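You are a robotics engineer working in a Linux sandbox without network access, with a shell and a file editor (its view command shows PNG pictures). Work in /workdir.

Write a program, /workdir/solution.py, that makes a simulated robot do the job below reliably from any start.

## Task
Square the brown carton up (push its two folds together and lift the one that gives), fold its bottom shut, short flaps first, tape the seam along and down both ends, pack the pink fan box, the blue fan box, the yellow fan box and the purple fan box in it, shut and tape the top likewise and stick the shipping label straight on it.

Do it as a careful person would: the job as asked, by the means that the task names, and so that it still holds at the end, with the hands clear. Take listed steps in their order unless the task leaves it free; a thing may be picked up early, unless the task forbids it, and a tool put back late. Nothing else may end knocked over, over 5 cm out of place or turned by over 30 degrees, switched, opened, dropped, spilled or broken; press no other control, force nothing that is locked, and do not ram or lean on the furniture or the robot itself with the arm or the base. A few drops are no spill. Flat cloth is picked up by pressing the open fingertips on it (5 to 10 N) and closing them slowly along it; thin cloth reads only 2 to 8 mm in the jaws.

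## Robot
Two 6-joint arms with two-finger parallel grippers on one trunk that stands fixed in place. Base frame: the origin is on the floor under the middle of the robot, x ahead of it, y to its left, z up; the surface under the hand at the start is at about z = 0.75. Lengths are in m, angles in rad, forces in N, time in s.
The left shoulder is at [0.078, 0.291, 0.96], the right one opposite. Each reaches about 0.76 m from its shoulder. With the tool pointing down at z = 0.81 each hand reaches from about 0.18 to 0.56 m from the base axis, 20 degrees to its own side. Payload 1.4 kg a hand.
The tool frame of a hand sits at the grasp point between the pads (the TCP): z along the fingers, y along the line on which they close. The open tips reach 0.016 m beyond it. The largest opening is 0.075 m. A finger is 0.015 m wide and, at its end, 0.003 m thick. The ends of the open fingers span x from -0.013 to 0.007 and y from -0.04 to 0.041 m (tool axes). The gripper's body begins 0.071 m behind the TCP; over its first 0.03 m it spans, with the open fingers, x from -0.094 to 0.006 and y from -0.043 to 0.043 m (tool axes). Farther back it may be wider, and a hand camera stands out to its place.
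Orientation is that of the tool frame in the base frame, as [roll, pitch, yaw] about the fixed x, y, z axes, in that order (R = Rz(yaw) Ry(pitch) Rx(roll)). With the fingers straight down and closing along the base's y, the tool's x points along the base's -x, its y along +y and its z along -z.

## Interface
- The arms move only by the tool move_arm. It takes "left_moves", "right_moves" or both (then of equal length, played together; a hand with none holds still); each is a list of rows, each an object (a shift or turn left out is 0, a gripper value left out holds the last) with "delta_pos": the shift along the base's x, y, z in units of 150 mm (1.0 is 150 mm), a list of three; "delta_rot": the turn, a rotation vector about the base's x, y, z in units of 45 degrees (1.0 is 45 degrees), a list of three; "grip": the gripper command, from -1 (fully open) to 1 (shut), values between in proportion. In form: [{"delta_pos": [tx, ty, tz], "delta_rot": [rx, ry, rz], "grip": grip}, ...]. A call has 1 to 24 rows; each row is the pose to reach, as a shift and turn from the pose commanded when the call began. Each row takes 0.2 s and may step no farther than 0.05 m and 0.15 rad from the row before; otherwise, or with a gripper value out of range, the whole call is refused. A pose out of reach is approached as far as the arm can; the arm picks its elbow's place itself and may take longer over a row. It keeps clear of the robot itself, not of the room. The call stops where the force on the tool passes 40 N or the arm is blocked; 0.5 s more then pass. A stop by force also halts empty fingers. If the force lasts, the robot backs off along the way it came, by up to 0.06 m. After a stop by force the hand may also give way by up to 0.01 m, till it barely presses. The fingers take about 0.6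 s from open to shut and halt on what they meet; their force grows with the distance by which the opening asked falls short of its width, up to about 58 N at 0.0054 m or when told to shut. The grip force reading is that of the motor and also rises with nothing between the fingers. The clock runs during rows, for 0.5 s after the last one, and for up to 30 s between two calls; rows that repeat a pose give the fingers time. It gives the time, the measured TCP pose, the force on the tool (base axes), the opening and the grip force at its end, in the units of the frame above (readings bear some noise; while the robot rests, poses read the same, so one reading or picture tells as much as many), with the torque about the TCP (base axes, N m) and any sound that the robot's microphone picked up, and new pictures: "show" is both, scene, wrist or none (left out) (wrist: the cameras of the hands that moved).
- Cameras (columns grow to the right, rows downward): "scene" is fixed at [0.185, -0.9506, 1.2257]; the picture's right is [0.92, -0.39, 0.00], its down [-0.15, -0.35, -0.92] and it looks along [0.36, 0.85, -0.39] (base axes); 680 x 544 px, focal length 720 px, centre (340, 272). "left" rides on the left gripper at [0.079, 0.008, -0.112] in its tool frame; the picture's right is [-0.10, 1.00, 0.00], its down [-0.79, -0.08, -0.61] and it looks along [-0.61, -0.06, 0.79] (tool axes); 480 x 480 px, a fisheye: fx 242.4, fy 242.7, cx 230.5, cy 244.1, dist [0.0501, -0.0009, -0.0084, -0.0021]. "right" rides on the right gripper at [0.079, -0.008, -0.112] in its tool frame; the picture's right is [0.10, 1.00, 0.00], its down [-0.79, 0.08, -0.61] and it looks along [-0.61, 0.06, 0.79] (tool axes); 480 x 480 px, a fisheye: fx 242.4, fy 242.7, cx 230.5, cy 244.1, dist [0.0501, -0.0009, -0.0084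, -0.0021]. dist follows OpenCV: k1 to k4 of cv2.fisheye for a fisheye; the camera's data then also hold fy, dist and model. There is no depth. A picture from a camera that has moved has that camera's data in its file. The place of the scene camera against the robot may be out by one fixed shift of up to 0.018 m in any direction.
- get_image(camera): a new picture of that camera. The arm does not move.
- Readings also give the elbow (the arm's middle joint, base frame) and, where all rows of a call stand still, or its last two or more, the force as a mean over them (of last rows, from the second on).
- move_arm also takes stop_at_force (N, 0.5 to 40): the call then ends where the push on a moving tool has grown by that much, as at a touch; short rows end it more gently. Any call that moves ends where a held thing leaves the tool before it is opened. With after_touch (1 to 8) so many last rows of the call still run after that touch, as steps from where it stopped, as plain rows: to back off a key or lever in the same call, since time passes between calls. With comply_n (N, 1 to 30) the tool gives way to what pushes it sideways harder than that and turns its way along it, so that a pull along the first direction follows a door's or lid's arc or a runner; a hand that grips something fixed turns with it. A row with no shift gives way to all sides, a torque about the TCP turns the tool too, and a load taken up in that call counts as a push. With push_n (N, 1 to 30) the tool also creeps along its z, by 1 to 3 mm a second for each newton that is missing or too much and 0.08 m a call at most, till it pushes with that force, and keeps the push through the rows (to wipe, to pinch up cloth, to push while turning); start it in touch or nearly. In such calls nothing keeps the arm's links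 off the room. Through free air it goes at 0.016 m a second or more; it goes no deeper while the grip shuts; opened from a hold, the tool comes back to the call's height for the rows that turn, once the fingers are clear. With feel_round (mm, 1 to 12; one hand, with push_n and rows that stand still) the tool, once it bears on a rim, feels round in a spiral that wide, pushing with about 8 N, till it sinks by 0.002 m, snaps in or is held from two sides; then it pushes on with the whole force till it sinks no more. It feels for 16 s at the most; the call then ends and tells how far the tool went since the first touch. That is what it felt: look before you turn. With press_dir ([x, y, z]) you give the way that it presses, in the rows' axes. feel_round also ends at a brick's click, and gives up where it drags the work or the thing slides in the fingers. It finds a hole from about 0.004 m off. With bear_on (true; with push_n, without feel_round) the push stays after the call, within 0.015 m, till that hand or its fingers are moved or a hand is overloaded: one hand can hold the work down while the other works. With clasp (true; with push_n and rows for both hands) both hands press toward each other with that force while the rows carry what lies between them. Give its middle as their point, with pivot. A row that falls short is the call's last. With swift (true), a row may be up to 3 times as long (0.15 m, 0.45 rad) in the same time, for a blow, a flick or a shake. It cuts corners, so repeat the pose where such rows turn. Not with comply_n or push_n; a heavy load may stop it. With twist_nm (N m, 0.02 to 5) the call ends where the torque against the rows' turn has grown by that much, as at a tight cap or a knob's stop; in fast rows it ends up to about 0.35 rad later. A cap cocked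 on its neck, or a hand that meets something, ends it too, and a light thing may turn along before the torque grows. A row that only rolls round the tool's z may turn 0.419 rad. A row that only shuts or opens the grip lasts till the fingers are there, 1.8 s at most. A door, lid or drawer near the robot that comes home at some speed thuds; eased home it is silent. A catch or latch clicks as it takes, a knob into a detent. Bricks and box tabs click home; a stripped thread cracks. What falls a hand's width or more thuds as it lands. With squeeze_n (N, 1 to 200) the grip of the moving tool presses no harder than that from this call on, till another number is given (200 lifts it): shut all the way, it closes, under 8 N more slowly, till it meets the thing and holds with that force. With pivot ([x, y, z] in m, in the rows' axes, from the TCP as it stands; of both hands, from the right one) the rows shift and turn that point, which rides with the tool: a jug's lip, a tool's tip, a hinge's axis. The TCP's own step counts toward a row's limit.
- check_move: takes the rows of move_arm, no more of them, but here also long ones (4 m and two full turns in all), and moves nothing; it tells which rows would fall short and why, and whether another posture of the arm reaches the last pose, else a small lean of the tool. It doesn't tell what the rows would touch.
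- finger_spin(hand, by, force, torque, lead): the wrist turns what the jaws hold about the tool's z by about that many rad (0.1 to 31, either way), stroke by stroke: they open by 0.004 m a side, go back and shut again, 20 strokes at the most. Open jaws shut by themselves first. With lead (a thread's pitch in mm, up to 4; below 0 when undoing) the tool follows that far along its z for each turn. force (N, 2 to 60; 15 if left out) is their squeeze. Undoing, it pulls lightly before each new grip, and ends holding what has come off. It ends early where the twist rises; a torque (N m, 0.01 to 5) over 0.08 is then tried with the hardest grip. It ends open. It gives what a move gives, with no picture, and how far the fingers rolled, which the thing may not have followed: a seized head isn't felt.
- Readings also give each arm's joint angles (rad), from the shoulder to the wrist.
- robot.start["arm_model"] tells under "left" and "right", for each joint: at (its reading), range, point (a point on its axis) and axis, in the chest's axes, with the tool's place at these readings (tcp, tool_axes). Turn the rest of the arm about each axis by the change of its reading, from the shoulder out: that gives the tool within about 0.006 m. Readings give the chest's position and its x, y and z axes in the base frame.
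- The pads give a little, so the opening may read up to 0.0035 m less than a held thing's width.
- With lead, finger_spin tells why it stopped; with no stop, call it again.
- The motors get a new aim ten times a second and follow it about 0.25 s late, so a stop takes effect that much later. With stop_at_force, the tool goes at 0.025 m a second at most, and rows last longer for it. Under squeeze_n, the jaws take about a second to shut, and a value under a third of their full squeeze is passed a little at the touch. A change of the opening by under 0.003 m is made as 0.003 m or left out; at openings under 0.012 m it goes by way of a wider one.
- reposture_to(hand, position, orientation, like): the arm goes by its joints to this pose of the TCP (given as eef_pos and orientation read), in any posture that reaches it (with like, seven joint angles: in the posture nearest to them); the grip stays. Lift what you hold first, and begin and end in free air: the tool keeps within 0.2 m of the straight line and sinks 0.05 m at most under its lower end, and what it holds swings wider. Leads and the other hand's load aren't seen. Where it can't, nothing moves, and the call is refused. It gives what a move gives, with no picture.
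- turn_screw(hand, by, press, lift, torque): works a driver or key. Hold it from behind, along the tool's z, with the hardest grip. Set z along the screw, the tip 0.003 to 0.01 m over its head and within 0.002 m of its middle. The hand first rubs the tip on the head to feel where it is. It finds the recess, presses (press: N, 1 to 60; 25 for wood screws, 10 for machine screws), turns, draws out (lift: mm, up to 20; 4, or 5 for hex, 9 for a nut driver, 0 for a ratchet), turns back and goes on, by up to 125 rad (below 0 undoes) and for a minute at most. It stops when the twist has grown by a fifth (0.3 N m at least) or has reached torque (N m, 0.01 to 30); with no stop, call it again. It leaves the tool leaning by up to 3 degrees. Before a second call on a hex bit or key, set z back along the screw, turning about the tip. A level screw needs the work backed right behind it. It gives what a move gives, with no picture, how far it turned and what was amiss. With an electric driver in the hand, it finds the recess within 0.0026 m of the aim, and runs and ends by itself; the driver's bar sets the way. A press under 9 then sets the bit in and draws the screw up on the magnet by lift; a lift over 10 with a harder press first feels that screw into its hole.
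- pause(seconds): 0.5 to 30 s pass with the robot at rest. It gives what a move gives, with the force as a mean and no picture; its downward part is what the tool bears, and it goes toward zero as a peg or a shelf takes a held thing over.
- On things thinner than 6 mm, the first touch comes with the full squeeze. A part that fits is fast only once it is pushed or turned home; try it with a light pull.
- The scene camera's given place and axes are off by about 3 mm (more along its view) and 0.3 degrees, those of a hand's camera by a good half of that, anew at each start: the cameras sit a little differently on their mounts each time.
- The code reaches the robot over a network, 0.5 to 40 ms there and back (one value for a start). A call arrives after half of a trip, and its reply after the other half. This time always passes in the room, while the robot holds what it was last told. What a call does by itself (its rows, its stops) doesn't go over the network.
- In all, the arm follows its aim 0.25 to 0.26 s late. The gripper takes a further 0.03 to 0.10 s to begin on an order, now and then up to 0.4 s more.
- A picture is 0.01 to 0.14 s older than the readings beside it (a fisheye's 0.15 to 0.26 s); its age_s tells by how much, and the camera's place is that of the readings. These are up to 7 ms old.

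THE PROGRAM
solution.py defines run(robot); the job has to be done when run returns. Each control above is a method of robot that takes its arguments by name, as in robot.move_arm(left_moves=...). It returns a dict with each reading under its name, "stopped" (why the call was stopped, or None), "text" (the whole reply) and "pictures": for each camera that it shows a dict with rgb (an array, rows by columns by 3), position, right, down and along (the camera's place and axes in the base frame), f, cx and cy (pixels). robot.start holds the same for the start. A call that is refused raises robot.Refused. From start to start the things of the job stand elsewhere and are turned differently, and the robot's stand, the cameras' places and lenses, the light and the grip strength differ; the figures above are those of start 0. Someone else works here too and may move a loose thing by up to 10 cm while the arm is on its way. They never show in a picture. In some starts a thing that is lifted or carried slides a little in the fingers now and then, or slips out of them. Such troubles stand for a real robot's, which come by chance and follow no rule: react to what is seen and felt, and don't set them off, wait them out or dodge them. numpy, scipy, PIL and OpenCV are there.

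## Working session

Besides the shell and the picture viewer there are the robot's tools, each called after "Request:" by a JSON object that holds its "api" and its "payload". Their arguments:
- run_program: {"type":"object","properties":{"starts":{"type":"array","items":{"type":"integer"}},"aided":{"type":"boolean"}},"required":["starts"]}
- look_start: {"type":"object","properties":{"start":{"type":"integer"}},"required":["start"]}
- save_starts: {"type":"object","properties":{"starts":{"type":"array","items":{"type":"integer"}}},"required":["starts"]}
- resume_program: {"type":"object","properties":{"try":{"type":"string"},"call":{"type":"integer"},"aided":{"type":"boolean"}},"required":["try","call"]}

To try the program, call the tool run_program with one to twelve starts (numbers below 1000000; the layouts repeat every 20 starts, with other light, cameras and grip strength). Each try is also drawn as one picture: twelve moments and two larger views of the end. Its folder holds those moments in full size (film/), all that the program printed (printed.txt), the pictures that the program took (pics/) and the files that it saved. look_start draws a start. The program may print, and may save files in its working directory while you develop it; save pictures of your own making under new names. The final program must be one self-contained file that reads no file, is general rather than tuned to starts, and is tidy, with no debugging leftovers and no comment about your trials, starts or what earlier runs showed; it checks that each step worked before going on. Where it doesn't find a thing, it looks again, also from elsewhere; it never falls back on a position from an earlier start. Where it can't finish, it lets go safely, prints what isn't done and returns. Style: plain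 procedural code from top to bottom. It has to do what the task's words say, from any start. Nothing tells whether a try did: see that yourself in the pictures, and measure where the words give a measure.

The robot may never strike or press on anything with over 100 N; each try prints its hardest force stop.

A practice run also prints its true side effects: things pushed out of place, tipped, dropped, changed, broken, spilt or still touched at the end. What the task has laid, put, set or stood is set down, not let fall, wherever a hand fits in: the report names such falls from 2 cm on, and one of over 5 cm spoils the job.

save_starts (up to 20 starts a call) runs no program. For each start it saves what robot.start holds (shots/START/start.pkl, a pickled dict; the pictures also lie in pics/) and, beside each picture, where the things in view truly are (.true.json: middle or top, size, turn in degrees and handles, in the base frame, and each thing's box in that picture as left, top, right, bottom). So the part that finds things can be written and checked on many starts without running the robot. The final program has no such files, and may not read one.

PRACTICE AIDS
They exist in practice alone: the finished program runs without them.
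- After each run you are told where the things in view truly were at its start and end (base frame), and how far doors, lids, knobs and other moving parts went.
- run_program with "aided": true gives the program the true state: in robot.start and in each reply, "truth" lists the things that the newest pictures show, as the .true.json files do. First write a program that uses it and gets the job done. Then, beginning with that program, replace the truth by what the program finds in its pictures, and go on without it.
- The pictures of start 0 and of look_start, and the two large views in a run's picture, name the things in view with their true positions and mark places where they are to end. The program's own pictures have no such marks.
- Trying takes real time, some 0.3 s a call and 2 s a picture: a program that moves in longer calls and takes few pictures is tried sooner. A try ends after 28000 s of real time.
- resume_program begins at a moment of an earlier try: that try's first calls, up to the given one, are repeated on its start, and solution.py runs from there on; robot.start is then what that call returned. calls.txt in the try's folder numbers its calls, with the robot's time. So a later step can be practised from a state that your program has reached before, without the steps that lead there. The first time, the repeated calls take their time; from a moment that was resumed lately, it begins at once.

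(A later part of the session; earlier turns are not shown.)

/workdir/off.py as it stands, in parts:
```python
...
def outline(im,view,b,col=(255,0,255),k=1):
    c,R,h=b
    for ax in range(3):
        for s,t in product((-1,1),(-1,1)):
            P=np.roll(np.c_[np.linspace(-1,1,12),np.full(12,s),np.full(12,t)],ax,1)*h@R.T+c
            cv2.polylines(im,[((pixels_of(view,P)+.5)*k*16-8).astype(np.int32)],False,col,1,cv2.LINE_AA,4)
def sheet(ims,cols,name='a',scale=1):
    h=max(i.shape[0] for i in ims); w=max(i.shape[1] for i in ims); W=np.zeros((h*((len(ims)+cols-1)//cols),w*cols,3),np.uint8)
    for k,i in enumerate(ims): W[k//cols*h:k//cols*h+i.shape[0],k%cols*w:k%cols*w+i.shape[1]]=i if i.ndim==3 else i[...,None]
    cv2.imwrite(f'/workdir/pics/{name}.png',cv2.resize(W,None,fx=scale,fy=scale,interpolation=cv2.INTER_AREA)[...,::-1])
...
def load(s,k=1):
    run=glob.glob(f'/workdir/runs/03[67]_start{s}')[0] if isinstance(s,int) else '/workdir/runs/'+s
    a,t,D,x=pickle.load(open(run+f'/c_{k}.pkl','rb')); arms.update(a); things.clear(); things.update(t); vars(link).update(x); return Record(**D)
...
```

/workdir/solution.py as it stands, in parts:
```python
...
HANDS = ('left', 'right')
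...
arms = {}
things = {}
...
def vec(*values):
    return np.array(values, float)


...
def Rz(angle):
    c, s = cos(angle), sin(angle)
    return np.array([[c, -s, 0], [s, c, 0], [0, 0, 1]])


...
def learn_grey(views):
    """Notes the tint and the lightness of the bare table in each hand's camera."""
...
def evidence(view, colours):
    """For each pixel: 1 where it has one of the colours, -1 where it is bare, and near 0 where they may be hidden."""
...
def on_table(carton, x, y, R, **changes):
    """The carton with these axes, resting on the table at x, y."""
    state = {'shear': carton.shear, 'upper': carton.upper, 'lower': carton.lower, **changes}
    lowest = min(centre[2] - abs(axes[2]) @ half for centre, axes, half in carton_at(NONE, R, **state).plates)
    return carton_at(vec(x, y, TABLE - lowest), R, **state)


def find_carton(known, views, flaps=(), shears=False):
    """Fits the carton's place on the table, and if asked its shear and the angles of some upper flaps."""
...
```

View /workdir/pics/a.png

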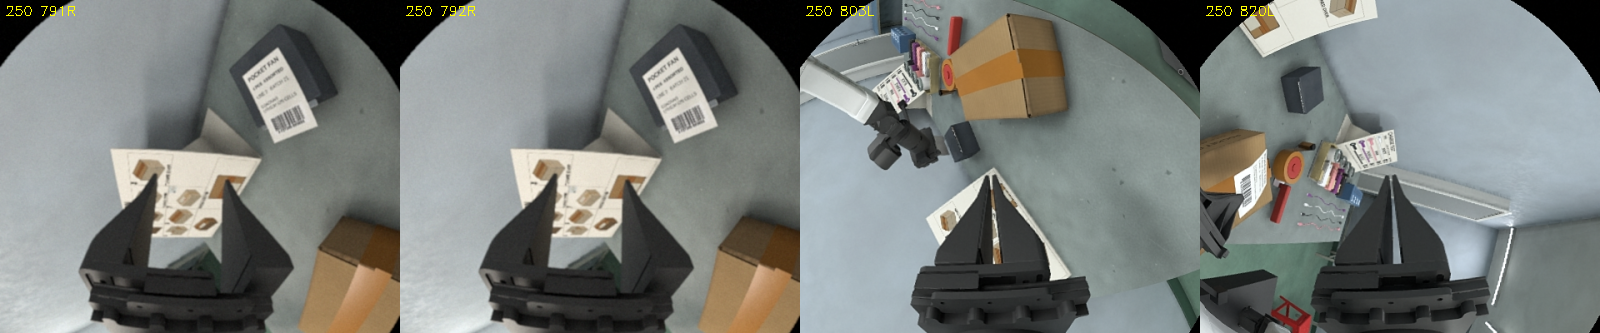

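```bash
cd /workdir; sed -n 1,56p parts/p5*.py; sed -n '/^def place_view/,/^def /p;/^def spot_from_above/,/^def /p;/^def fit/,/^def /p;/^def covered/,/^def /p;/^def evidence/,/^def /p;/^def hidden/,/^def /p' solution.py; grep -n -A12 "^HUES\|^COLOURS\|^TINTS" solution.py | head -30
```

```text
# ---------------------------------------------------------------- the carton: its shape, and finding it

HALF = vec(.087, .122, .05)
FLAP = .086
HINGE = (.051, .047, .051, .047)
FAR, LEFT, NEAR, RIGHT = range(4)
OVERBEND = 135
OUTWARD = [Rz(90 * side)[:, 0].round() for side in range(4)]


def carton_at(at, R, shear=90, upper=(0, 0, 0, 0), lower=(0, 0, 0, 0)):
    """The opened carton: y runs along its length, z through it. Flap angles count inward from straight."""
    shape = np.array([[sin(shear), -cos(shear), 0], [0, 1, 0]]) * HALF[:2, None]
    posts = np.array([(1, -1), (1, 1), (-1, 1), (-1, -1), (1, -1)]) @ shape
    walls, flaps = [], []
    for side, (a, b) in enumerate(zip(posts, posts[1:])):
        middle, width, facing = at + R @ (a + b) / 2, np.linalg.norm(b - a), R @ Rz(heading(b - a) - 90)
        walls.append(block(middle, facing, [.004, width, 2 * HINGE[side]]))
        for end, angle in ((facing, upper[side]), (facing @ Rx(180), lower[side])):
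            flaps.append(block(middle + end @ (HINGE[side] * UP + Ry(-angle)[:, 2] * FLAP / 2), end @ Ry(-angle),
                               [.004, width - .004, FLAP]))
    return Record(at=at, R=R, angle=heading(R[:, 1]) - 90, shear=shear, upper=list(upper), lower=list(lower),
                  plates=walls + flaps, blocks=walls + flaps)


def update_carton(**changes):
    known = {name: getattr(things['carton'], name) for name in ('at', 'R', 'shear', 'upper', 'lower')}
    things['carton'] = carton_at(**{**known, **changes})
    return things['carton']


def on_table(carton, x, y, R, **changes):
    """The carton with these axes, resting on the table at x, y."""
    state = {'shear': carton.shear, 'upper': carton.upper, 'lower': carton.lower, **changes}
    lowest = min(centre[2] - abs(axes[2]) @ half for centre, axes, half in carton_at(NONE, R, **state).plates)
    return carton_at(vec(x, y, TABLE - lowest), R, **state)


def find_carton(known, views, flaps=(), shears=False):
    """Fits the carton's place on the table, and if asked its shear and the angles of some upper flaps."""
    flaps = list(flaps)
    leaflet = [solid(things['leaflet'].blocks[0])]
    images = [evidence(view, ['brown']) for view in views]
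    images = [np.where(silhouette(view, leaflet) & (image < 0), 2 * image, image) for view, image in zip(views, images)]

    def model(x):
        upper = np.array(known.upper, float)
        upper[flaps] = x[4:]
        return on_table(known, x[0], x[1], Rz(x[2]) @ known.R, shear=x[3], upper=upper)

    start = [*known.at[:2], 0, known.shear] + [known.upper[side] for side in flaps]
    x, match = fit(lambda x: [plate(p) for p in model(x).plates], [start], [.012, .012, 6, 10 * shears] + [12] * len(flaps),
                   views, images, vec(.05, .05, 20, 20, *[20] * len(flaps)))
    return model(x), match


def place_view(view):
    """Sets a view's true place. Gives how that changes with the errors of the joints, the base and the mount."""
    arm = arms[view.hand]
    p, R, J = corrected(view.hand, view.q, view.terms)
    view.at, view.axes = p + R @ (view.lens + arm.mount[:3]), R @ turned(arm.mount[3:]) @ view.tilt
    view.tool = p, R
    J[:3] += np.cross(J[3:].T, view.at - p).T
    by_base = np.eye(6)
    by_base[:3, 3:] = np.cross(view.at - SHOULDER[view.hand], np.eye(3))
    return np.hstack([J * term for term in view.terms] + [by_base, np.kron(np.eye(2), R)])


def snap(*hands):
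def hidden(view):
    """The pixels that may show the robot itself or lie outside the lens."""
    mask = np.ones(view.rgb.shape[:2], np.uint8)
    cv2.circle(mask, tuple(view.centre.astype(int)), int(view.focal[0] * 1.08), 0, -1)
    cv2.fillPoly(mask, [OWN_HAND[2:]], 1)
    local = (view.balls[:, :3] - view.at) @ view.axes
    far = np.linalg.norm(local, axis=1)
    ahead = (local[:, 2] > .25 * far) & (far > .06)
    sizes = view.focal[0] * 1.25 * np.arcsin(np.minimum((view.balls[:, 3] + .004) / far, 1))
    for at, size in zip(pixels_of(view, view.balls[ahead, :3]), sizes[ahead]):
        cv2.circle(mask, tuple(at.astype(int)), int(size), 1, -1)
    return mask > 0


def learn_grey(views):
def evidence(view, colours):
    """For each pixel: 1 where it has one of the colours, -1 where it is bare, and near 0 where they may be hidden."""
    if not hasattr(view, 'colour'):
        tint = tint_of(view.rgb) - np.float32(arms[view.hand].grey)
        pure = np.float32(list(TINTS.values()))
        along = tint @ pure.T
        share = along / (pure ** 2).sum(1)
        kept = np.clip(share, np.float32([.68 if name == 'orange' else 0 for name in TINTS]), 1.45)
        view.colour = (kept ** 2 * (pure ** 2).sum(1) - 2 * kept * along).argmin(-1)
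        view.share = np.take_along_axis(share, view.colour[..., None], -1)[..., 0] * (view.colour < len(TINTS) - 1)
        view.trust = np.clip(cv2.blur(view.rgb.max(-1), (3, 3)) / np.float32(20) - .8, 0, 1)
        view.hidden = hidden(view)
    score = np.clip(view.share * 4 - 2, -1, 1)
    wanted = np.isin(view.colour, [list(TINTS).index(name) for name in colours])
    score = np.where(wanted, score, np.minimum(score, -.3))
    return np.float32(np.where(view.hidden, np.maximum(score, 0), score) * view.trust)


def solid(shape):
def covered(views, images, bodies):
    return sum(cv2.sumElems(cv2.copyTo(image, silhouette(view, bodies)))[0] for view, image in zip(views, images))


def fit(model, starts, steps, views, images, spread=np.inf):
def fit(model, starts, steps, views, images, spread=np.inf):
    """The values for which a model's outline best covers the evidence, and how well it does (up to 1)."""
    def rate(x):
        return covered(views, images, model(x)) - 20 * (((x - starts[0]) / spread) ** 2).sum()

    x = climb(rate, max((climb(rate, start, steps, 0) for start in starts), key=rate), np.array(steps) / 2, 3)
    inside = np.concatenate([image[silhouette(view, model(x)) > 0] for view, image in zip(views, images)])
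    return x, inside.sum() / (abs(inside).sum() + 100)


def spot_from_above(views, images, size, height, known):
def spot_from_above(views, images, size, height, known):
    """Where (x, y, heading) a level rectangle of this size at this height shows best in the images."""
    cell = .005
    grid = np.stack(np.meshgrid(np.arange(.1, .9, cell), np.arange(-.75, .6, cell), [height], indexing='ij'), -1)[:, :, 0]
    votes = np.array([sampled(view, image, grid) for view, image in zip(views, images)])
    plan = votes.sum(0) / (abs(votes).sum(0) + .5)
    for place in known:
        plan -= np.float32(np.maximum(np.linalg.norm(grid[..., :2] - place[:2], axis=-1) - max(size) / 2 - .2, 0) * 5)
    reach = int(np.hypot(*size) / 2 / cell) + 1
    around = np.stack(np.meshgrid(*[np.arange(-reach, reach + 1) * cell] * 2, indexing='ij'), -1)
    found = []
    for angle in range(-90, 90, 6):
        stencil = np.float32(np.clip((np.array(size) / 2 - abs(around @ Rz(angle)[:2, :2])) / cell + .5, 0, 1).prod(-1))
        score = cv2.filter2D(plan, -1, stencil / stencil.sum(), borderType=cv2.BORDER_CONSTANT)
        found.append((score.max(), *grid.reshape(-1, 3)[score.argmax(), :2], angle))
    return np.array(max(found)[1:])


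def look(hand, points, earlier=(), steepness=45, front=NONE):
688:TINTS = {'brown': (.26, -.31), 'orange': (.48, -.8), 'yellow': (.19, -.85), 'red': (1.06, -.09), 'pink': (.38, .09),
689-         'purple': (.4, .5), 'blue': (-.32, .28), 'floor': (-.14, -.09)}
690-CORNERS = np.array(list(product((-1, 1), repeat=3)), float)
691-EDGE_POINTS = np.array([p for p in product(np.linspace(-1, 1, 6), repeat=3) if (np.abs(p) == 1).sum() >= 2])
692-RIM_POINTS = np.array([Rx(angle) @ [0, 1, s] for angle in range(0, 360, 90) for s in np.arange(-1, 1, .4)])
693-
694-
695-def tint_of(rgb):
696-    """Log ratios of red and blue to green, which stay the same in light and shade."""
697-    logs = np.log(cv2.GaussianBlur(rgb.astype(np.float32), (0, 0), .9) + 3)
698-    return logs[..., ::2] - logs[..., 1:2]
699-
700-
```

```bash
cd /workdir; rm -f pics/a.png; cat >> off.py <<'E'
import json
def raw_view(run,name):
    j=json.load(open(f'/workdir/runs/{run}/pics/{name}.json'))
    return Record(hand=name.split('_')[1],rgb=cv2.imread(f'/workdir/runs/{run}/pics/{name}.png')[...,::-1].copy(),at=np.array(j['position']),axes=np.column_stack([j['right'],j['down'],j['along']]),focal=vec(j['f'],j['fy']),centre=vec(j['cx'],j['cy']),dist=np.r_[j['dist'][::-1],1],balls=np.zeros((0,4)),opening=0.,name=name)
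E
cat > e7.py <<'E'
from off import *
import os
load('075_start230',14); run='082_start250'
names=sorted(os.path.basename(f)[:-4] for f in glob.glob(f'runs/{run}/pics/0[0-6]*.png') if 'scene' not in f)
V=[raw_view(run,n) for n in names]
import inspect
for h in HANDS:
    try: learn_grey([v for v in V if v.hand==h])
    except Exception as e: print(e)
    print(h,arms[h].grey)
c=things['carton']; known=on_table(c,.3885,-.1615,Rz(38.5))
ims=[];ev=[]
for group in (['761_left','763_right','765_left','767_right'],['803_left','805_left','808_left','810_left'],['890_left','892_right','894_left','896_right']):
    V=[raw_view(run,n) for n in group]
    seen,m=find_carton(known,V); print(group[0],seen.at,seen.angle,m)
    if group[0][0]=='8' and group[0][1]=='0' or group[0][0]=='7':
      for v in V:
        if v.hand=='right': continue
        im=v.rgb.copy()
        for b in seen.plates[:4]: outline(im,v,b)
        ims.append(im[:400]); ev.append(((evidence(v,['brown'])+1)*127).astype(np.uint8)[:400])
sheet(ims+ev,6,scale=.62)
E
python3 e7.py; sed -n '/^def learn_grey/,/^def /p;/^def climb/,/^def /p;/^def look(/,/^# ---/p' solution.py | head -80
```

```text
need at least one array to concatenate
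left [-0.082 -0.02 ]
need at least one array to concatenate
right [-0.037 -0.116]
761_left [ 0.39  -0.151  0.803] 39.202410713951366 0.75115573
803_left [ 0.39  -0.156  0.803] 36.84795575100934 0.8056177
890_left [ 0.372 -0.167  0.803] 35.70545498968659 0.41139933
def learn_grey(views):
    """Notes the tint and the lightness of the bare table in each hand's camera."""
    spots = np.array(list(product(np.arange(.25, .7, .01), np.arange(-.6, .3, .01), [TABLE])))
    for hand in HANDS:
        seen = np.vstack([sampled(v, np.dstack([tint_of(v.rgb), np.log(np.float32(v.rgb.min(-1)) + 3)]), spots)
                          [sampled(v, np.float32(~hidden(v)), spots) > .9] for v in views if v.hand == hand])
        middle = np.zeros(3)
        for reach in (.3, .2, .12, .08, .06, .05):
            middle = np.median(seen[np.linalg.norm((seen - middle)[:, :2], axis=1) < reach], axis=0)
        arms[hand].grey, arms[hand].light = middle[:2], middle[2]


def evidence(view, colours):
def climb(rate, start, steps, halvings=4):
    """Pattern search, along ever new directions, for the values that rate best."""
    x, steps, chance = np.array(start, float), np.diag(steps)[np.array(steps) > 0], np.random.default_rng(0)
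    best = rate(x)
    for _ in range(halvings + 1):
        changes, idle = steps, 0
        for _ in range(16):
            before = x
            for change in list(changes) + [None]:
                for trial in (x + change, x - change) if change is not None else (2 * x - before,):
                    score = rate(trial)
                    if score > best:
                        x, best = trial, score
                        break
            idle = idle + 1 if x is before else 0
            if idle == 2:
                break
            changes = np.linalg.qr(chance.normal(size=[len(steps)] * 2))[0] @ steps
        steps = steps / 2
    return x


def covered(views, images, bodies):
def look(hand, points, earlier=(), steepness=45, front=NONE):
    """Takes a free hand to where its camera sees the points well, from another side than the earlier views."""
    q = np.random.default_rng(len(earlier)).uniform(LOW + [1.2, .6, .7, .15, .2, .15], HIGH - [1.2, .7, .15, .15, .2, .15],
                                                    (30000, 6))
    q[0] = here = joints_for(hand, *arms[hand].goal[:2])[0]
    q[1::2] = here + (q[1::2] - here) * .4
    marks = arm_shape(hand, q, 0, Record(balls=np.c_[LENS[hand] + np.eye(4, 3), np.zeros(4)]))[:, :4, :3]
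    lens, axes = marks[:, 3], marks[:, :3] - marks[:, 3:]
    sight = points - lens[:, None]
    local = unit(sight @ axes.transpose(0, 2, 1))
    down, across = np.degrees(np.arctan2(-local[..., 0], local[..., 2])), np.degrees(np.arcsin(local[..., 1]))
    shown = (np.hypot(down - 37, across) < 53) & ((down < 29) | (abs(across) > down / 2 + 12))
    toward = points.mean(0) - lens
    score = (3 * shown.mean(1) - 3 * abs(np.linalg.norm(toward, axis=1) - .3) - np.linalg.norm((q - here) * SWEEP, axis=1)
             - abs(np.degrees(np.arcsin(-unit(toward)[:, 2])) - steepness) / 40 - 2 * unit(toward) @ front)
    for view in earlier:
        score += np.minimum(np.linalg.norm(unit(toward) - unit(points.mean(0) - view.at), axis=1), 1)
    order = np.argsort(-score)[:500]
    balls, neighbour = arm_shape(hand, q[order], jaws(hand), arms[hand].load or BETWEEN_FINGERS), room_taken(OTHER[hand])
    room = np.min([gap_to_blocks(balls, obstacles() + [TABLE_TOP]), gap_between(balls, neighbour) - .025,
                   gap_to_robot(balls)], axis=0)
    order = order[room > .02][:60]
    for n in order:
        way = lens[n] + np.linspace(.2, .9, 8)[:, None] * sight[n, :, None]
        score[n] -= 2 * (gap_between(np.pad(way, [(0, 0), (0, 0), (0, 1)]), neighbour) < .005).mean()
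    for n in order[np.argsort(-score[order])]:
        goal = hand_at(hand, q[n])[:2]
        if np.allclose(joints_for(hand, *goal)[0], q[n]) and joints_for(hand, *goal)[1] > .05:
            travel(hand, goal)
            return snap(hand)
    return []


def look_around(points, steepness, earlier=()):
    views = list(earlier)
    for hand in HANDS:
        views += look(OTHER[hand] if presses(hand) or arms[hand].load else hand, points, views, steepness)
    return views


def corners_of(shape):
    centre, R, half = shape
    return centre + (CORNERS * half) @ R.T
```

View /workdir/pics/a.png

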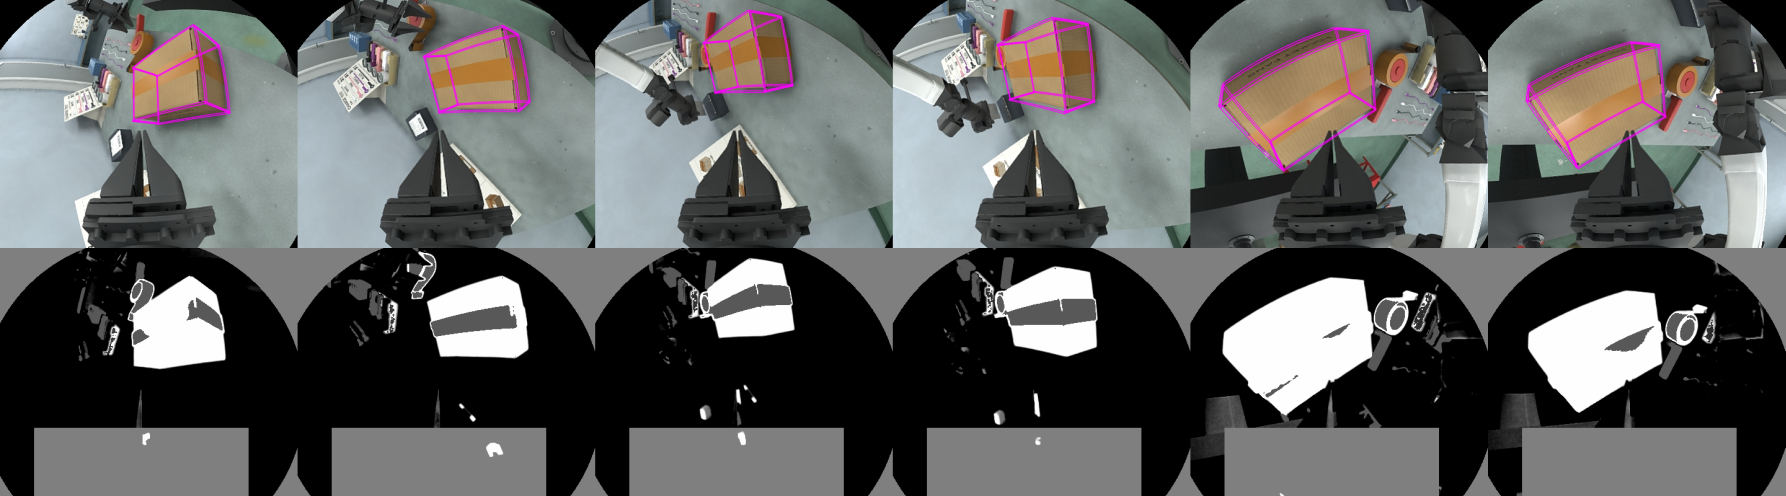

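```bash
cd /workdir; cat parts/p9_pack.py; cat parts/pa_label.py
```

```text
# ---------------------------------------------------------------- the fan boxes

BOX_BALLS = np.array([(x, y, 0, .02) for x in (-.045, -.015, .015, .045) for y in (-.008, .008)])
BERTHS = ((-.052, -.056, 0), (.015, -.042, 0), (.042, .012, 0), (-.043, -.044, BOX[2]))
WORK_PLACES = ((.4, -.16, 38), (.42, -.16, 40), (.385, -.16, 35), (.37, -.16, 32), (.39, -.11, 39), (.39, -.08, 44), (.4, -.045, 50))


def box_load(lean, turn):
    return load_of((Rz(turn) @ [-.014, 0, .006], Rz(turn) @ Ry(-lean) @ DOWN), BOX_BALLS, .5, NONE, BOX[1])


BOX_GRIPS = [(hand, box_load(lean, turn)) for hand, lean, turn in product(HANDS, (0, 15, 30, 45), (0, 180))]


def box_spots(blocks, rate=lambda box: .012):
    """The free spots for a box, each with the room that a function gives it."""
    spots = []
    for x, y, angle in product(np.arange(.22, .6, .025), np.arange(-.1, .45, .025), range(0, 180, 30)):
        spot = box_at(x, y, angle)
        room = room_for(spot, blocks + [shifted(FIXED[0], -.05 * UP)]) - .01
        if room > 0:
            room = min(room, rate(spot))
            spots += [Record(**vars(box_at(x, y, angle + turn)), room=room, bonus=(y - x) / 50) for turn in (0, 180)]
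    return spots


def box_grasps(box, blocks):
    return ranked(grasp_option(hand, load, [box], blocks, AROUND_BOX) for hand, load in BOX_GRIPS)


def moving_options(name, spots, later=()):
    """Ways to take a box to one of these spots, best to one where some later blocks leave room to grip it again."""
    blocks, options = obstacles(name), []
    for spot, grasp in product(ranked(spots), box_grasps(things[name], blocks)):
        choice = grasp_option(grasp.hand, grasp.grip, [things[name], spot], blocks, AROUND_BOX)
        if choice.room > 0:
            choice.name, choice.room = name, min(choice.room, spot.room) - .004
            choice.bonus = spot.bonus - .02 * (gap_to_blocks(choice.balls[2:], later).min() < .015)
        options += ranked([choice])
        if len(options) > 200:
            break
    return options


def dragging_options(name):
    """Fingertips on a box's top that draw it to where it can be gripped, or else toward the free room on the left."""
    box, blocks = things[name], obstacles(name)
    for swerve, length in product((0, -25, 25, -50, 50, -90, 90, -135, 135, 180), (.08, .04)):
        pull = length * Rz(heading(vec(.28, .23, 0) - box.at) + swerve)[:, 0]
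        tip = box.at + BOX[2] / 2 * UP - box.R[:, 1] * (box.R[:, 1] @ unit(pull)) * .008
        free = min(room_for(box_at(*box.place + pull * share), blocks) for share in (.5, 1))
        if free > 0 and (abs(swerve) < 90 or any(grasp.room > .008 for grasp in box_grasps(box_at(*box.place + pull), blocks))):
            for hand in HANDS:
                for choice in strokes(hand, (tip, tip + pull), (15, 30, 38), blocks, name=name, way=unit(pull)):
                    choice.room, choice.bonus = min(choice.room, free), length * cos(swerve) / 4
                    yield choice


def drag(choice):
    name, hand = choice.name, choice.hand
    before = things[name]
    rest(OTHER[hand])
    travel(hand, choice.poses[0], opening=.002)
    settle(hand)
    shift = (find_again(name, hand).at - before.at) * [1, 1, 0]
    if np.linalg.norm(shift) < .02:
        start, end, off = [shifted(at, shift) for at in choice.poses[1:]]
        force = 2.5 * choice.way - 5 * UP
        for goal in (start, (*start, -5 * UP), (*start, force), (*end, force)):
            move(.006, **{hand: goal})
        say('drag', name, I(choice.room, 1000), I(end[0] - start[0], 1000), I(pose(hand)[0] - end[0], 1000))  # dev
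        things[name] = box_at(*before.place + (pose(hand)[0] - start[0]) * [1, 1, 0])
        move(.015, **{hand: [pose(hand), off]})
        find_again(name, hand)


def move_box(choice):
    rest(OTHER[choice.hand])
    relocate(choice.name, choice)


def shift_box(name, spots):
    """Takes a box to one of these spots. If it cannot be gripped, it is drawn nearer or a neighbour makes way."""
    options = moving_options(name, spots)
    drags = [] if options else ranked(dragging_options(name))
    if drags:
        drag(drags[0])
    else:
        zone = [block(things[name].at, things[name].R, BOX + .16)]
        for other in () if options else BOXES[BOXES.index(name) + 1:]:
            if gap_of(things[other].blocks, zone) < 0:
                options += moving_options(other, box_spots(obstacles(other) + zone))
        move_box(best_of(options, 'reach the %s box' % name))


def splay_near_flap():
    """Bends the near flap out of the way of the hand's camera, while the left hand holds the carton by the far flap."""
    carton, blocks = things['carton'], obstacles('carton')
    centre, axes, _ = carton.plates[4 + 2 * FAR]
    pinches = []
    for along, pitch in product((.02, .04, .06), (-25, -35, -45)):
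        at = centre + axes[:, 1] * along, axes @ Rx(pitch) @ Rz(-90) @ DOWN
        pinches.append(option('left', [shifted(at, .06 * UP)] + [at] * 8, blocks, .04, bonus=-along / 10,
                              hold=(along, pitch),  # dev
                              ))
    pulls = [folding_option('right', NEAR, -108, along, (lean, 0), (pitch, pitch), twist, blocks)
             for along, lean, pitch, twist in product((-.02, 0, .02), (8, 0), (0, -15, -30), (180, 150, 120))]
    plan = best_of(pairings(pinches, pulls), 'open the carton wide')
    reach_flaps(plan.left, plan.right)
    set_jaws(squeeze=30, left=0)
    move(.01, left=(*plan.left.poses[1], -6 * UP))
    fold(right=plan.right.poses[2:])
    leave_flaps(plan.right)
    set_flaps({NEAR: -57})
    move(.01, left=plan.left.poses[1])
    set_jaws(left=.04)
    move(.02, left=plan.left.poses[0])
    see_carton(flaps=(FAR, NEAR))


def packing_grips(name, box):
    return [grasp_option('right', box_load(5, turn), [box], obstacles(name), AROUND_BOX) for turn in (0, 180)]


def box_inside(y, z):
    """A box at y along the carton and z over its floor."""
    carton = things['carton']
    return box_at(*(carton.at + carton.R @ [-.005, y, 0])[:2], carton.angle, TABLE + .008 + BOX[2] / 2 + z)


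def inside(y, z):
    box = box_inside(y, z)
    return holding(box_load(5, 0), box.at, box.R)


def in_carton(box):
    return (abs((box.at - things['carton'].at) @ things['carton'].R) < HALF).all()


def stow(name, first, last, floor):
    """Lowers a box into the carton at one place along it, and takes it on to another, pushing its neighbours along.

    It first passes well above the edges of the bottom flaps, then backs off so that a finger fits in between.
    """
    move(.015, right=inside(first, floor + .016))
    settle('right')
    if not still_holds('right'):
        return False
    back = last + (first - last) / 4
    move(.006, right=[inside(y, floor + z) for y, z in ((last, .016), (back, .016), (back, .008), (last, .008), (last, -.003))])
    lag('in')  # dev
    release('right', box_inside(last, floor), BOX[1] + .007)
    move(.015, right=[inside(last, floor + .03), inside(first, .135)])
    return in_carton(find_again(name, 'right'))


def pack(name, berth):
    """Packs a box with the right hand, after it has been moved to where that hand can take it."""
    def rate(box):
        return max(choice.room for choice in packing_grips(name, box))

    for tries in attempts('pack the %s box' % name, 12):
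        handy = rate(things[name]) > .003
        if in_carton(things[name]) and (tries > 6 or not handy):
            break
        if not handy:
            shift_box(name, box_spots(obstacles(name), rate))
            continue
        rest('left')
        if fetch(name, ranked(packing_grips(name, things[name]))[0], inside(berth[0], .135)) and stow(name, *berth):
            break
    del things[name]


def close_up_row():
    """Pushes the boxes on the floor together, which leaves room to crease the left flap."""
    travel('right', inside(.05, .135), opening=.002)
    move(.015, right=inside(.07, .03))
    move(.008, right=[inside(.07, 0), inside(.038, 0), inside(.06, .01)])
    move(.015, right=inside(.04, .135))


def pack_boxes():
    for name, berth in zip(BOXES, BERTHS):
        if name in things:
            pack(name, berth)
            if name == BOXES[-2]:
                close_up_row()


def carton_at_work(place):
    return on_table(carton_at(NONE, np.eye(3), lower=[90] * 4), *place[:2], Rz(place[2]))


def clear_boxes():
    """Moves the boxes that lie in the reserved room or would be shut in behind the carton, as far as that can be done now."""
    def shut_in(name):
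        return name not in moved and not box_grasps(things[name], obstacles('carton', *BOXES[:BOXES.index(name) + 1]) + walls)

    walls, moved = carton_at_work(link.work).blocks, []
    for _ in range(10):
        gaps = {name: gap_of(things[name].blocks, reserved()) for name in BOXES}
        options = ranked(choice for name, gap in gaps.items() if gap < -.003 or gap < .04 and shut_in(name)
                         for choice in moving_options(name, box_spots(obstacles(name) + reserved()), walls))
        drags = ranked(choice for name, gap in gaps.items() if gap < -.025 and not options
                       for choice in dragging_options(name) if choice.way[1] > .5)
        if options:
            move_box(options[0])
            moved.append(options[0].name)
        elif drags:
            drag(drags[0])
        else:
            break
    rest(*HANDS)


def make_room():
    """Chooses where to work on the carton, and moves the boxes and the gun out of the way."""
    def room(place):
        fixed = things['label'].blocks + things['leaflet'].blocks
        carton = carton_at_work(place)
        gun = block(carton.at - .14 * carton.R[:, 1], carton.R, [.04, .05, .2])
        return min(gap_of(carton.blocks + [gun], fixed), place[0] - things['table'].near - .09, .03)

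    link.work = vec(*max(WORK_PLACES, key=room))
    say('work', I(link.work * [100, 100, 1]), I([gap_of(things[n].blocks, reserved()) for n in BOXES + ('gun',)], 1000))  # dev
    clear_boxes()
    for _ in attempts('move the gun aside'):
        gun = things['gun']
        if max(choice.room for choice in squaring_options(things['carton'], 'right', gun.blocks)) > .008:
            return
        move_gun(parking_spot(gun, gun.place + list(product((-.03, 0, .03), (-.03, -.05, -.07), (-20, -10, 0))), []))


def ready_table():
    ready_gun()
    clear_boxes()


# ---------------------------------------------------------------- the label

PINCH = .015
DROOP = 17
LABEL_BALLS = np.array([(*(Ry(DROOP) @ [x, y, 0] - [.04, 0, 0]), .012) for x in (0, .03, .06, .09) for y in (-.03, 0, .03)])


def label_grip(at, R, slant, side, lean, back=0., up=0.):
    """Fingers above and below the near end of a label, coming in at a slant and bending that end up by a lean."""
    return at + R @ [PINCH - LABEL[0] / 2 - back, -.02 * sin(slant), up], R @ Ry(lean) @ Rz(slant) @ Ry(90) @ Rz(90 * side)


def laying_options(grip):
    """Ways to lay the label along the seam, in the middle of a long flap."""
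    carton, blocks = things['carton'], obstacles('label') + things['label'].blocks[:1]
    for flap, way, lean in product((-1, 1), (-1, 1), range(20, 51, 5)):
        spot = carton.at + carton.R @ [flap * .041, 0, HINGE[FAR] + .002], carton.R @ Rz(90 * way)
        steps = ((lean - 15, 0, .1), (lean - 15, -lean / 4000, .097 * sin(lean)), (lean - 8, -lean / 10000, lean / 1100),
                 (lean, 0, .008), (lean, 0, .012), (lean, .04, .02))
        yield option('right', [label_grip(*spot, *grip, *step) for step in steps], blocks, .002, spot=spot, lean=lean,
                     bonus=-lean / 1000)


def peeling_options(label):
    """Ways to take the label that also let the hand lay it."""
    others = obstacles('label')
    for grip in product(range(-45, 46, 15), (1, -1)):
        for lay, lean in product(ranked(laying_options(grip))[:1], range(0, 51, 5)):
            poses = [label_grip(label.at, label.R, *grip, lean, back * cos(lean / 2), back * sin(lean / 2) + .002) for back in (.03, 0)]
            pick = option('right', poses, others + label.blocks[:1], .04, lean=lean, grip=grip)
            if pick.room > 0:
                pick.room = min(pick.room, lay.room, .004)
                pick.bonus = lay.bonus - lean / 1000 - abs(grip[0]) / 3000 + min(*gap_to_blocks(pick.balls, others), .02)
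                yield pick


def see_label(at, R, views):
    """How far a label that is about at this pose is turned from it, or None if there is none."""
    x, match = fit(lambda x: [solid(block(at + [x[0], x[1], 0], Rz(x[2]) @ R, LABEL))], [NONE], [.004, .004, 4],
                   views, [whiteness(view) for view in views], vec(.02, .02, 20))
    keep('label', views, (at, R)); say('label', I(x * [1000, 1000, 1]), '%.2f' % match, *[I(DEV.T['shipping label'][k], f) for k, f in (('centre', 1000), ('yaw', 1), ('tilt', 1), ('foot_top_z', 1000)) if 'shipping label' in DEV.T])  # dev
    return x[2] if match > .5 else None


def take_label():
    """Peels the label off its feeder and brings it over the carton."""
    for _ in attempts('take the label', 4):
        rest('left')
        look('right', corners_of(things['label'].blocks[1]), (), 70)
        label = find_again('label', 'right')
        pick = best_of(peeling_options(label), 'handle the label')
        travel('right', pick.poses[0], opening=.04)
        settle('right')
        move(.008, right=pick.poses[1])
        settle('right')
        set_jaws(squeeze=20, right=0)
        move(.006, right=label_grip(label.at, label.R, *pick.grip, pick.lean, .01, .1))
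        grasp = label_grip(NONE, np.eye(3), *pick.grip, 0)
        arms['right'].load = load_of(grasp, LABEL_BALLS, 0, NONE, -.001)
        planned = ranked(laying_options(pick.grip))
        carton_shows()
        rest('left')
        lay = (ranked(laying_options(pick.grip)) + planned)[0]
        say('plan', pick.grip, pick.lean, lay.lean, I(lay.spot[0], 1000), I(lay.spot[0] - planned[0].spot[0], 1000), I(gap_to_blocks(pick.balls, obstacles('label')), 1000))  # dev
        travel('right', lay.poses[0], step=.02)
        settle('right')
        R = lay.spot[1] @ Ry(lay.lean - 15 + DROOP)
        at = lay.poses[0][0] - R @ grasp[0]
        if see_label(at, R, look('left', corners_of(block(at, R, LABEL)), (), 55)) is not None:
            return lay
        arms['right'].load = None


def lay_label():
    """Lays the label down from its far end on, and draws the fingers out from under its near end."""
    lay = take_label()
    rest('left')
    move(.008, right=lay.poses[1])
    move(.004, right=lay.poses[2:4])
    arms['right'].load, link.label_spot, link.rows_per_call = None, lay.spot, 10
    move(grip={'right': .013}, hold=3, right=lay.poses[4])
    move(.004, right=lay.poses[5])


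def smooth_label():
    """Presses the whole label down with the fingertips, and looks whether it sits straight."""
    at, R = link.label_spot
    spots = [at + R @ [x, 0, 0] for x in np.linspace(.05, -.05, 9)]
    dabs = best_of((option('right', [(spot, R @ Ry(lean) @ Rz(turn) @ DOWN) for spot in spots], obstacles('carton'), .05,
                           bonus=-abs(lean) / 1000) for lean, turn in product((0, -10, 10, -20, 20), (0, 180))),
                   'smooth the label').poses
    travel('right', shifted(dabs[0], .03 * UP), opening=.015)
    settle('right')
    for opening in (.015, .05):
        move(grip={'right': opening}, hold=2, right=shifted(dabs[0], .015 * UP))
        for dab in dabs:
            move(.012, hold=1, right=[shifted(dab, .012 * UP), dab, (*dab, -12 * UP)])
            move(.02, right=shifted(dab, .012 * UP))
    move(right=shifted(dabs[-1], .05 * UP))
    askew = see_label(at, R, look_around(corners_of(block(at, R, LABEL)), 70))
    note('labelled')  # dev
    rest(*HANDS)
    if askew is None or abs(askew) > 8:
        raise Stuck('the label does not sit straight on the carton')
```

```bash
cd /workdir; cat parts/p5_carton.py; cat parts/pz_run.py
```

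```text
# ---------------------------------------------------------------- the carton: its shape, and finding it

HALF = vec(.087, .122, .05)
FLAP = .086
HINGE = (.051, .047, .051, .047)
FAR, LEFT, NEAR, RIGHT = range(4)
OVERBEND = 135
OUTWARD = [Rz(90 * side)[:, 0].round() for side in range(4)]


def carton_at(at, R, shear=90, upper=(0, 0, 0, 0), lower=(0, 0, 0, 0)):
    """The opened carton: y runs along its length, z through it. Flap angles count inward from straight."""
    shape = np.array([[sin(shear), -cos(shear), 0], [0, 1, 0]]) * HALF[:2, None]
    posts = np.array([(1, -1), (1, 1), (-1, 1), (-1, -1), (1, -1)]) @ shape
    walls, flaps = [], []
    for side, (a, b) in enumerate(zip(posts, posts[1:])):
        middle, width, facing = at + R @ (a + b) / 2, np.linalg.norm(b - a), R @ Rz(heading(b - a) - 90)
        walls.append(block(middle, facing, [.004, width, 2 * HINGE[side]]))
        for end, angle in ((facing, upper[side]), (facing @ Rx(180), lower[side])):
            flaps.append(block(middle + end @ (HINGE[side] * UP + Ry(-angle)[:, 2] * FLAP / 2), end @ Ry(-angle),
                               [.004, width - .004, FLAP]))
    return Record(at=at, R=R, angle=heading(R[:, 1]) - 90, shear=shear, upper=list(upper), lower=list(lower),
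                  plates=walls + flaps, blocks=walls + flaps)


def update_carton(**changes):
    known = {name: getattr(things['carton'], name) for name in ('at', 'R', 'shear', 'upper', 'lower')}
    things['carton'] = carton_at(**{**known, **changes})
    return things['carton']


def on_table(carton, x, y, R, **changes):
    """The carton with these axes, resting on the table at x, y."""
    state = {'shear': carton.shear, 'upper': carton.upper, 'lower': carton.lower, **changes}
    lowest = min(centre[2] - abs(axes[2]) @ half for centre, axes, half in carton_at(NONE, R, **state).plates)
    return carton_at(vec(x, y, TABLE - lowest), R, **state)


def find_carton(known, views, flaps=(), shears=False):
    """Fits the carton's place on the table, and if asked its shear and the angles of some upper flaps."""
    flaps = list(flaps)
    leaflet = [solid(things['leaflet'].blocks[0])]
    images = [evidence(view, ['brown']) for view in views]
    images = [np.where(silhouette(view, leaflet) & (image < 0), 2 * image, image) for view, image in zip(views, images)]

    def model(x):
        upper = np.array(known.upper, float)
        upper[flaps] = x[4:]
        return on_table(known, x[0], x[1], Rz(x[2]) @ known.R, shear=x[3], upper=upper)

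    start = [*known.at[:2], 0, known.shear] + [known.upper[side] for side in flaps]
    x, match = fit(lambda x: [plate(p) for p in model(x).plates], [start], [.012, .012, 6, 10 * shears] + [12] * len(flaps),
                   views, images, vec(.05, .05, 20, 20, *[20] * len(flaps)))
    return model(x), match


def carton_shows(flaps=(), shears=False, others=()):
    """Looks at the carton and notes how it stands. Gives the views if it is about as expected or like one of the others."""
    carton, views = things['carton'], []
    points = corners_of(block(carton.at, carton.R, [.18, .25, .2]))
    for _ in range(2):
        views = look_around(points, 60, look_around(points, 35, views))
        keep('carton', views, (flaps, shears))  # dev
        seen, match = find_carton(carton, views, flaps, shears)
        for other in others if match < .85 else ():
            seen, match = max((seen, match), find_carton(other, views, flaps, shears), key=lambda found: found[1])
        note('seen', I(seen.at, 1000), 'y%.0f s%.0f' % (seen.angle, seen.shear), I(seen.upper), '%.2f' % match)  # dev
        if match > .6:
            things['carton'] = seen
            return views
    return []


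def see_carton(**doubts):
    views = carton_shows(**doubts)
    if not views:
        raise Stuck('the carton does not stand as it should')
    return views


# ---------------------------------------------------------------- squaring up

def squaring_options(flat, hand, blocks):
    """Shut fingertips, leaning outward, at one of the two folds."""
    s = SIDE[hand]
    for x, lean, pitch in product((0, -.015, .015, -.03, .03), (30, 26), (15, 5, 25, 35)):
        R = flat.R @ Rx(-s * lean) @ Ry(-pitch) @ DOWN
        poses = [(flat.at + flat.R @ [x, s * (FLAT[1] / 2 + out), z], R) for out, z in ((.008, .05), (.008, 0), (-.01, 0))]
        if hand == 'right':
            poses += [raising_pose(poses[1][0] + flat.R @ [0, .18, 0], flat.R, R, angle) for angle in (45, 90, 135)]
        yield option(hand, poses, blocks, x=x, bonus=(lean - 30) / 1000 - abs(x) / 8 - abs(pitch - 15) / 3000)


def raising_pose(hinge, C, R, angle):
    """The right fingertips while the wall that they lift stands at this angle; they slip under its edge on the way."""
    under = np.interp(angle, [25, 55], [0, .02])
    slope = max(angle, 60)
    return hinge + C @ [0, -.172 * cos(angle) + under * cos(slope), .172 * sin(angle) - under * sin(slope)], R


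def span():
    return np.linalg.norm(pose('left')[0] - pose('right')[0])


def raise_fold(height):
    """Pushes the two folds together, with the right fingertips at this height, and lifts the fold that gives."""
    flat = things['carton']
    C = flat.R
    pairs = pairings(*[squaring_options(flat, hand, obstacles('carton')) for hand in HANDS])
    plan = best_of([pair for pair in pairs if abs(pair.left.x - pair.right.x) < .02], 'push the folds')
    take_places(plan.left, plan.right)
    settle(*HANDS)
    seen, match = find_flat(snap(*HANDS), [flat.place])
    say('hover', I((seen.place - flat.place) * [1000, 1000, 1]), '%.2f' % match)  # dev
    if match > .5 and np.linalg.norm(seen.at - flat.at) > .02:
        return False
    left, right = plan.left.poses[1], plan.right.poses[1]
    move(.01, left=shifted(left, .01 * UP), right=shifted(right, .01 * UP))
    move(.002, left=shifted(left, -.005 * UP), right=shifted(right, -.005 * UP))
    ground = {hand: pose(hand)[0][2] - TABLE for hand in HANDS}
    note('touch', I(list(ground.values()), 1000), plan.left.x, plan.right.x, I(plan.room, 1000))  # dev
    if max(ground.values()) > .011:
        move(.01, left=plan.left.poses[0], right=plan.right.poses[0])
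        return False
    left, right = shifted(left, ground['left'] * UP), shifted(right, (ground['right'] + height) * UP)
    for _ in range(4):
        move(.01, left=left, right=right)
        move(.004, left=shifted(left, C @ [0, -.012, 0]), right=shifted(right, C @ [0, .018, 0]))
        miss = right[0][2] - pose('right')[0][2]
        note('miss', I(miss, 1e4), I(span(), 1000))  # dev
        if abs(miss) < .001:
            break
        arms['right'].trim = arms['right'].trim + miss * UP
    left, right = [(pose(hand)[0], R) for hand, (_, R) in zip(HANDS, (left, right))]
    hinge = right[0] + C @ [0, .172, -.006]

    def push(angle, force):
        along = force * C @ unit([0, .244 + .172 * cos(angle), -.172 * sin(angle)])
        move(.01, left=(*left, along * [-1, -1, .3] - 2 * UP), right=(*raising_pose(hinge, C, right[1], angle), along))
        note(angle, force, I(span(), 1000), I(C.T @ (pose('left')[0] - left[0]), 1000), I(C.T @ (pose('right')[0] - arms['right'].goal[0]), 1000))  # dev
        return np.linalg.norm(felt('right')) > force / 2

    gives = False
    if push(2, 5) and push(3, 10):
        width = span()
        for force in (12, 15, 18, 21):
            if not push(32, force):
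                break
            gives = span() < width - .009
            if gives:
                break
    if gives:
        for angle, force in ((45, 6), (60, 2), (75, 1), (92, 0)):
            push(angle, force)
    else:
        push(32, 0)
    move(left=shifted(left, C @ [0, .02, 0] - .07 * left[1][:, 2]))
    move(left=shifted(arms['left'].goal, C @ [0, .1, .03]))
    if gives:
        move(.015, right=[raising_pose(hinge, C, right[1], angle) for angle in (105, 120, OVERBEND)])
        wait(10)
        note('over')  # dev
        move(.015, right=[raising_pose(hinge, C, right[1], angle) for angle in (120, 105, 90, 75)])
        note('back')  # dev
        things['carton'] = on_table(carton_at(NONE, C), *(hinge + C @ [-plan.right.x, .11, 0])[:2], C @ Ry(-90), shear=82)
    move(right=shifted(arms['right'].goal, C @ [0, -.05, .03]))
    return gives


def square_up():
    for tries in attempts('square the carton'):
        flat = things['carton']
        if opened() or raise_fold((.005, .003, .007)[tries % 3]) and carton_shows(shears=True):
            return
        things['carton'] = find_flat(look_around(corners_of(flat.blocks[0]), 60), [flat.place])[0]
        find_loose_things()
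        make_room()


# ---------------------------------------------------------------- the job

STEPS = (('find the things', survey),
         ('make room on the table', make_room),
         ('square the carton up', square_up),
         ('lay the tape gun ready', ready_table),
         ('stand the carton on its head', stand_up),
         ('fold the short bottom flaps', short_bottom),
         ('fold the long bottom flaps', fold_long_flaps),
         ('tape the bottom', seal),
         ('turn the carton upright', flip),
         ('open its top wide', splay_near_flap),
         ('pack the fan boxes', pack_boxes),
         ('shut the top', shut_top),
         ('tape the top', seal),
         ('put the tape gun back', put_gun_back),
         ('lay the label on', lay_label),
         ('smooth the label down', smooth_label))


def let_go():
    """Eases both hands off, sets down what they hold, takes them clear and looks how things stand."""
    for hand in HANDS:
        p, R = pose(hand)
        move(.01, **{hand: (p, R)})
        if not arms[hand].taken:
            arms[hand].load = None
            set_jaws(**{hand: max(jaws(hand), .02)})
        way = [(p - .02 * R[:, 2] + height * UP, R) for height in (.02, .05, .08)]
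        move(.01, **{hand: way[:1] + [at for at in way[1:] if option(hand, [at], []).room > 0]})
    for hand in HANDS:
        if arms[hand].taken:
            put_back(hand)
        rest(hand)
    if opened():
        see_carton(flaps=[side for side, angle in enumerate(things['carton'].upper) if side in (FAR, NEAR) or angle < 85])
    find_loose_things()


def succeeds(step):
    try:
        step()
    except (Stuck, link.robot.Refused) as trouble:
        print('Trouble:', trouble)
        say('TROUBLE', trouble, where(trouble))  # dev
        return False
    return True


def carry_out(step):
    for _ in range(3):
        if succeeds(step):
            return True
        succeeds(let_go)
    return False


def run(robot):
    connect(robot)
    undone = [what for what, _ in STEPS]
    for what, step in STEPS:
        if carry_out(step):
            undone.remove(what)
        elif step is not put_gun_back:
            break
    print('Not done: ' + ', '.join(undone) if undone else 'The carton is packed, taped and labelled.')
```

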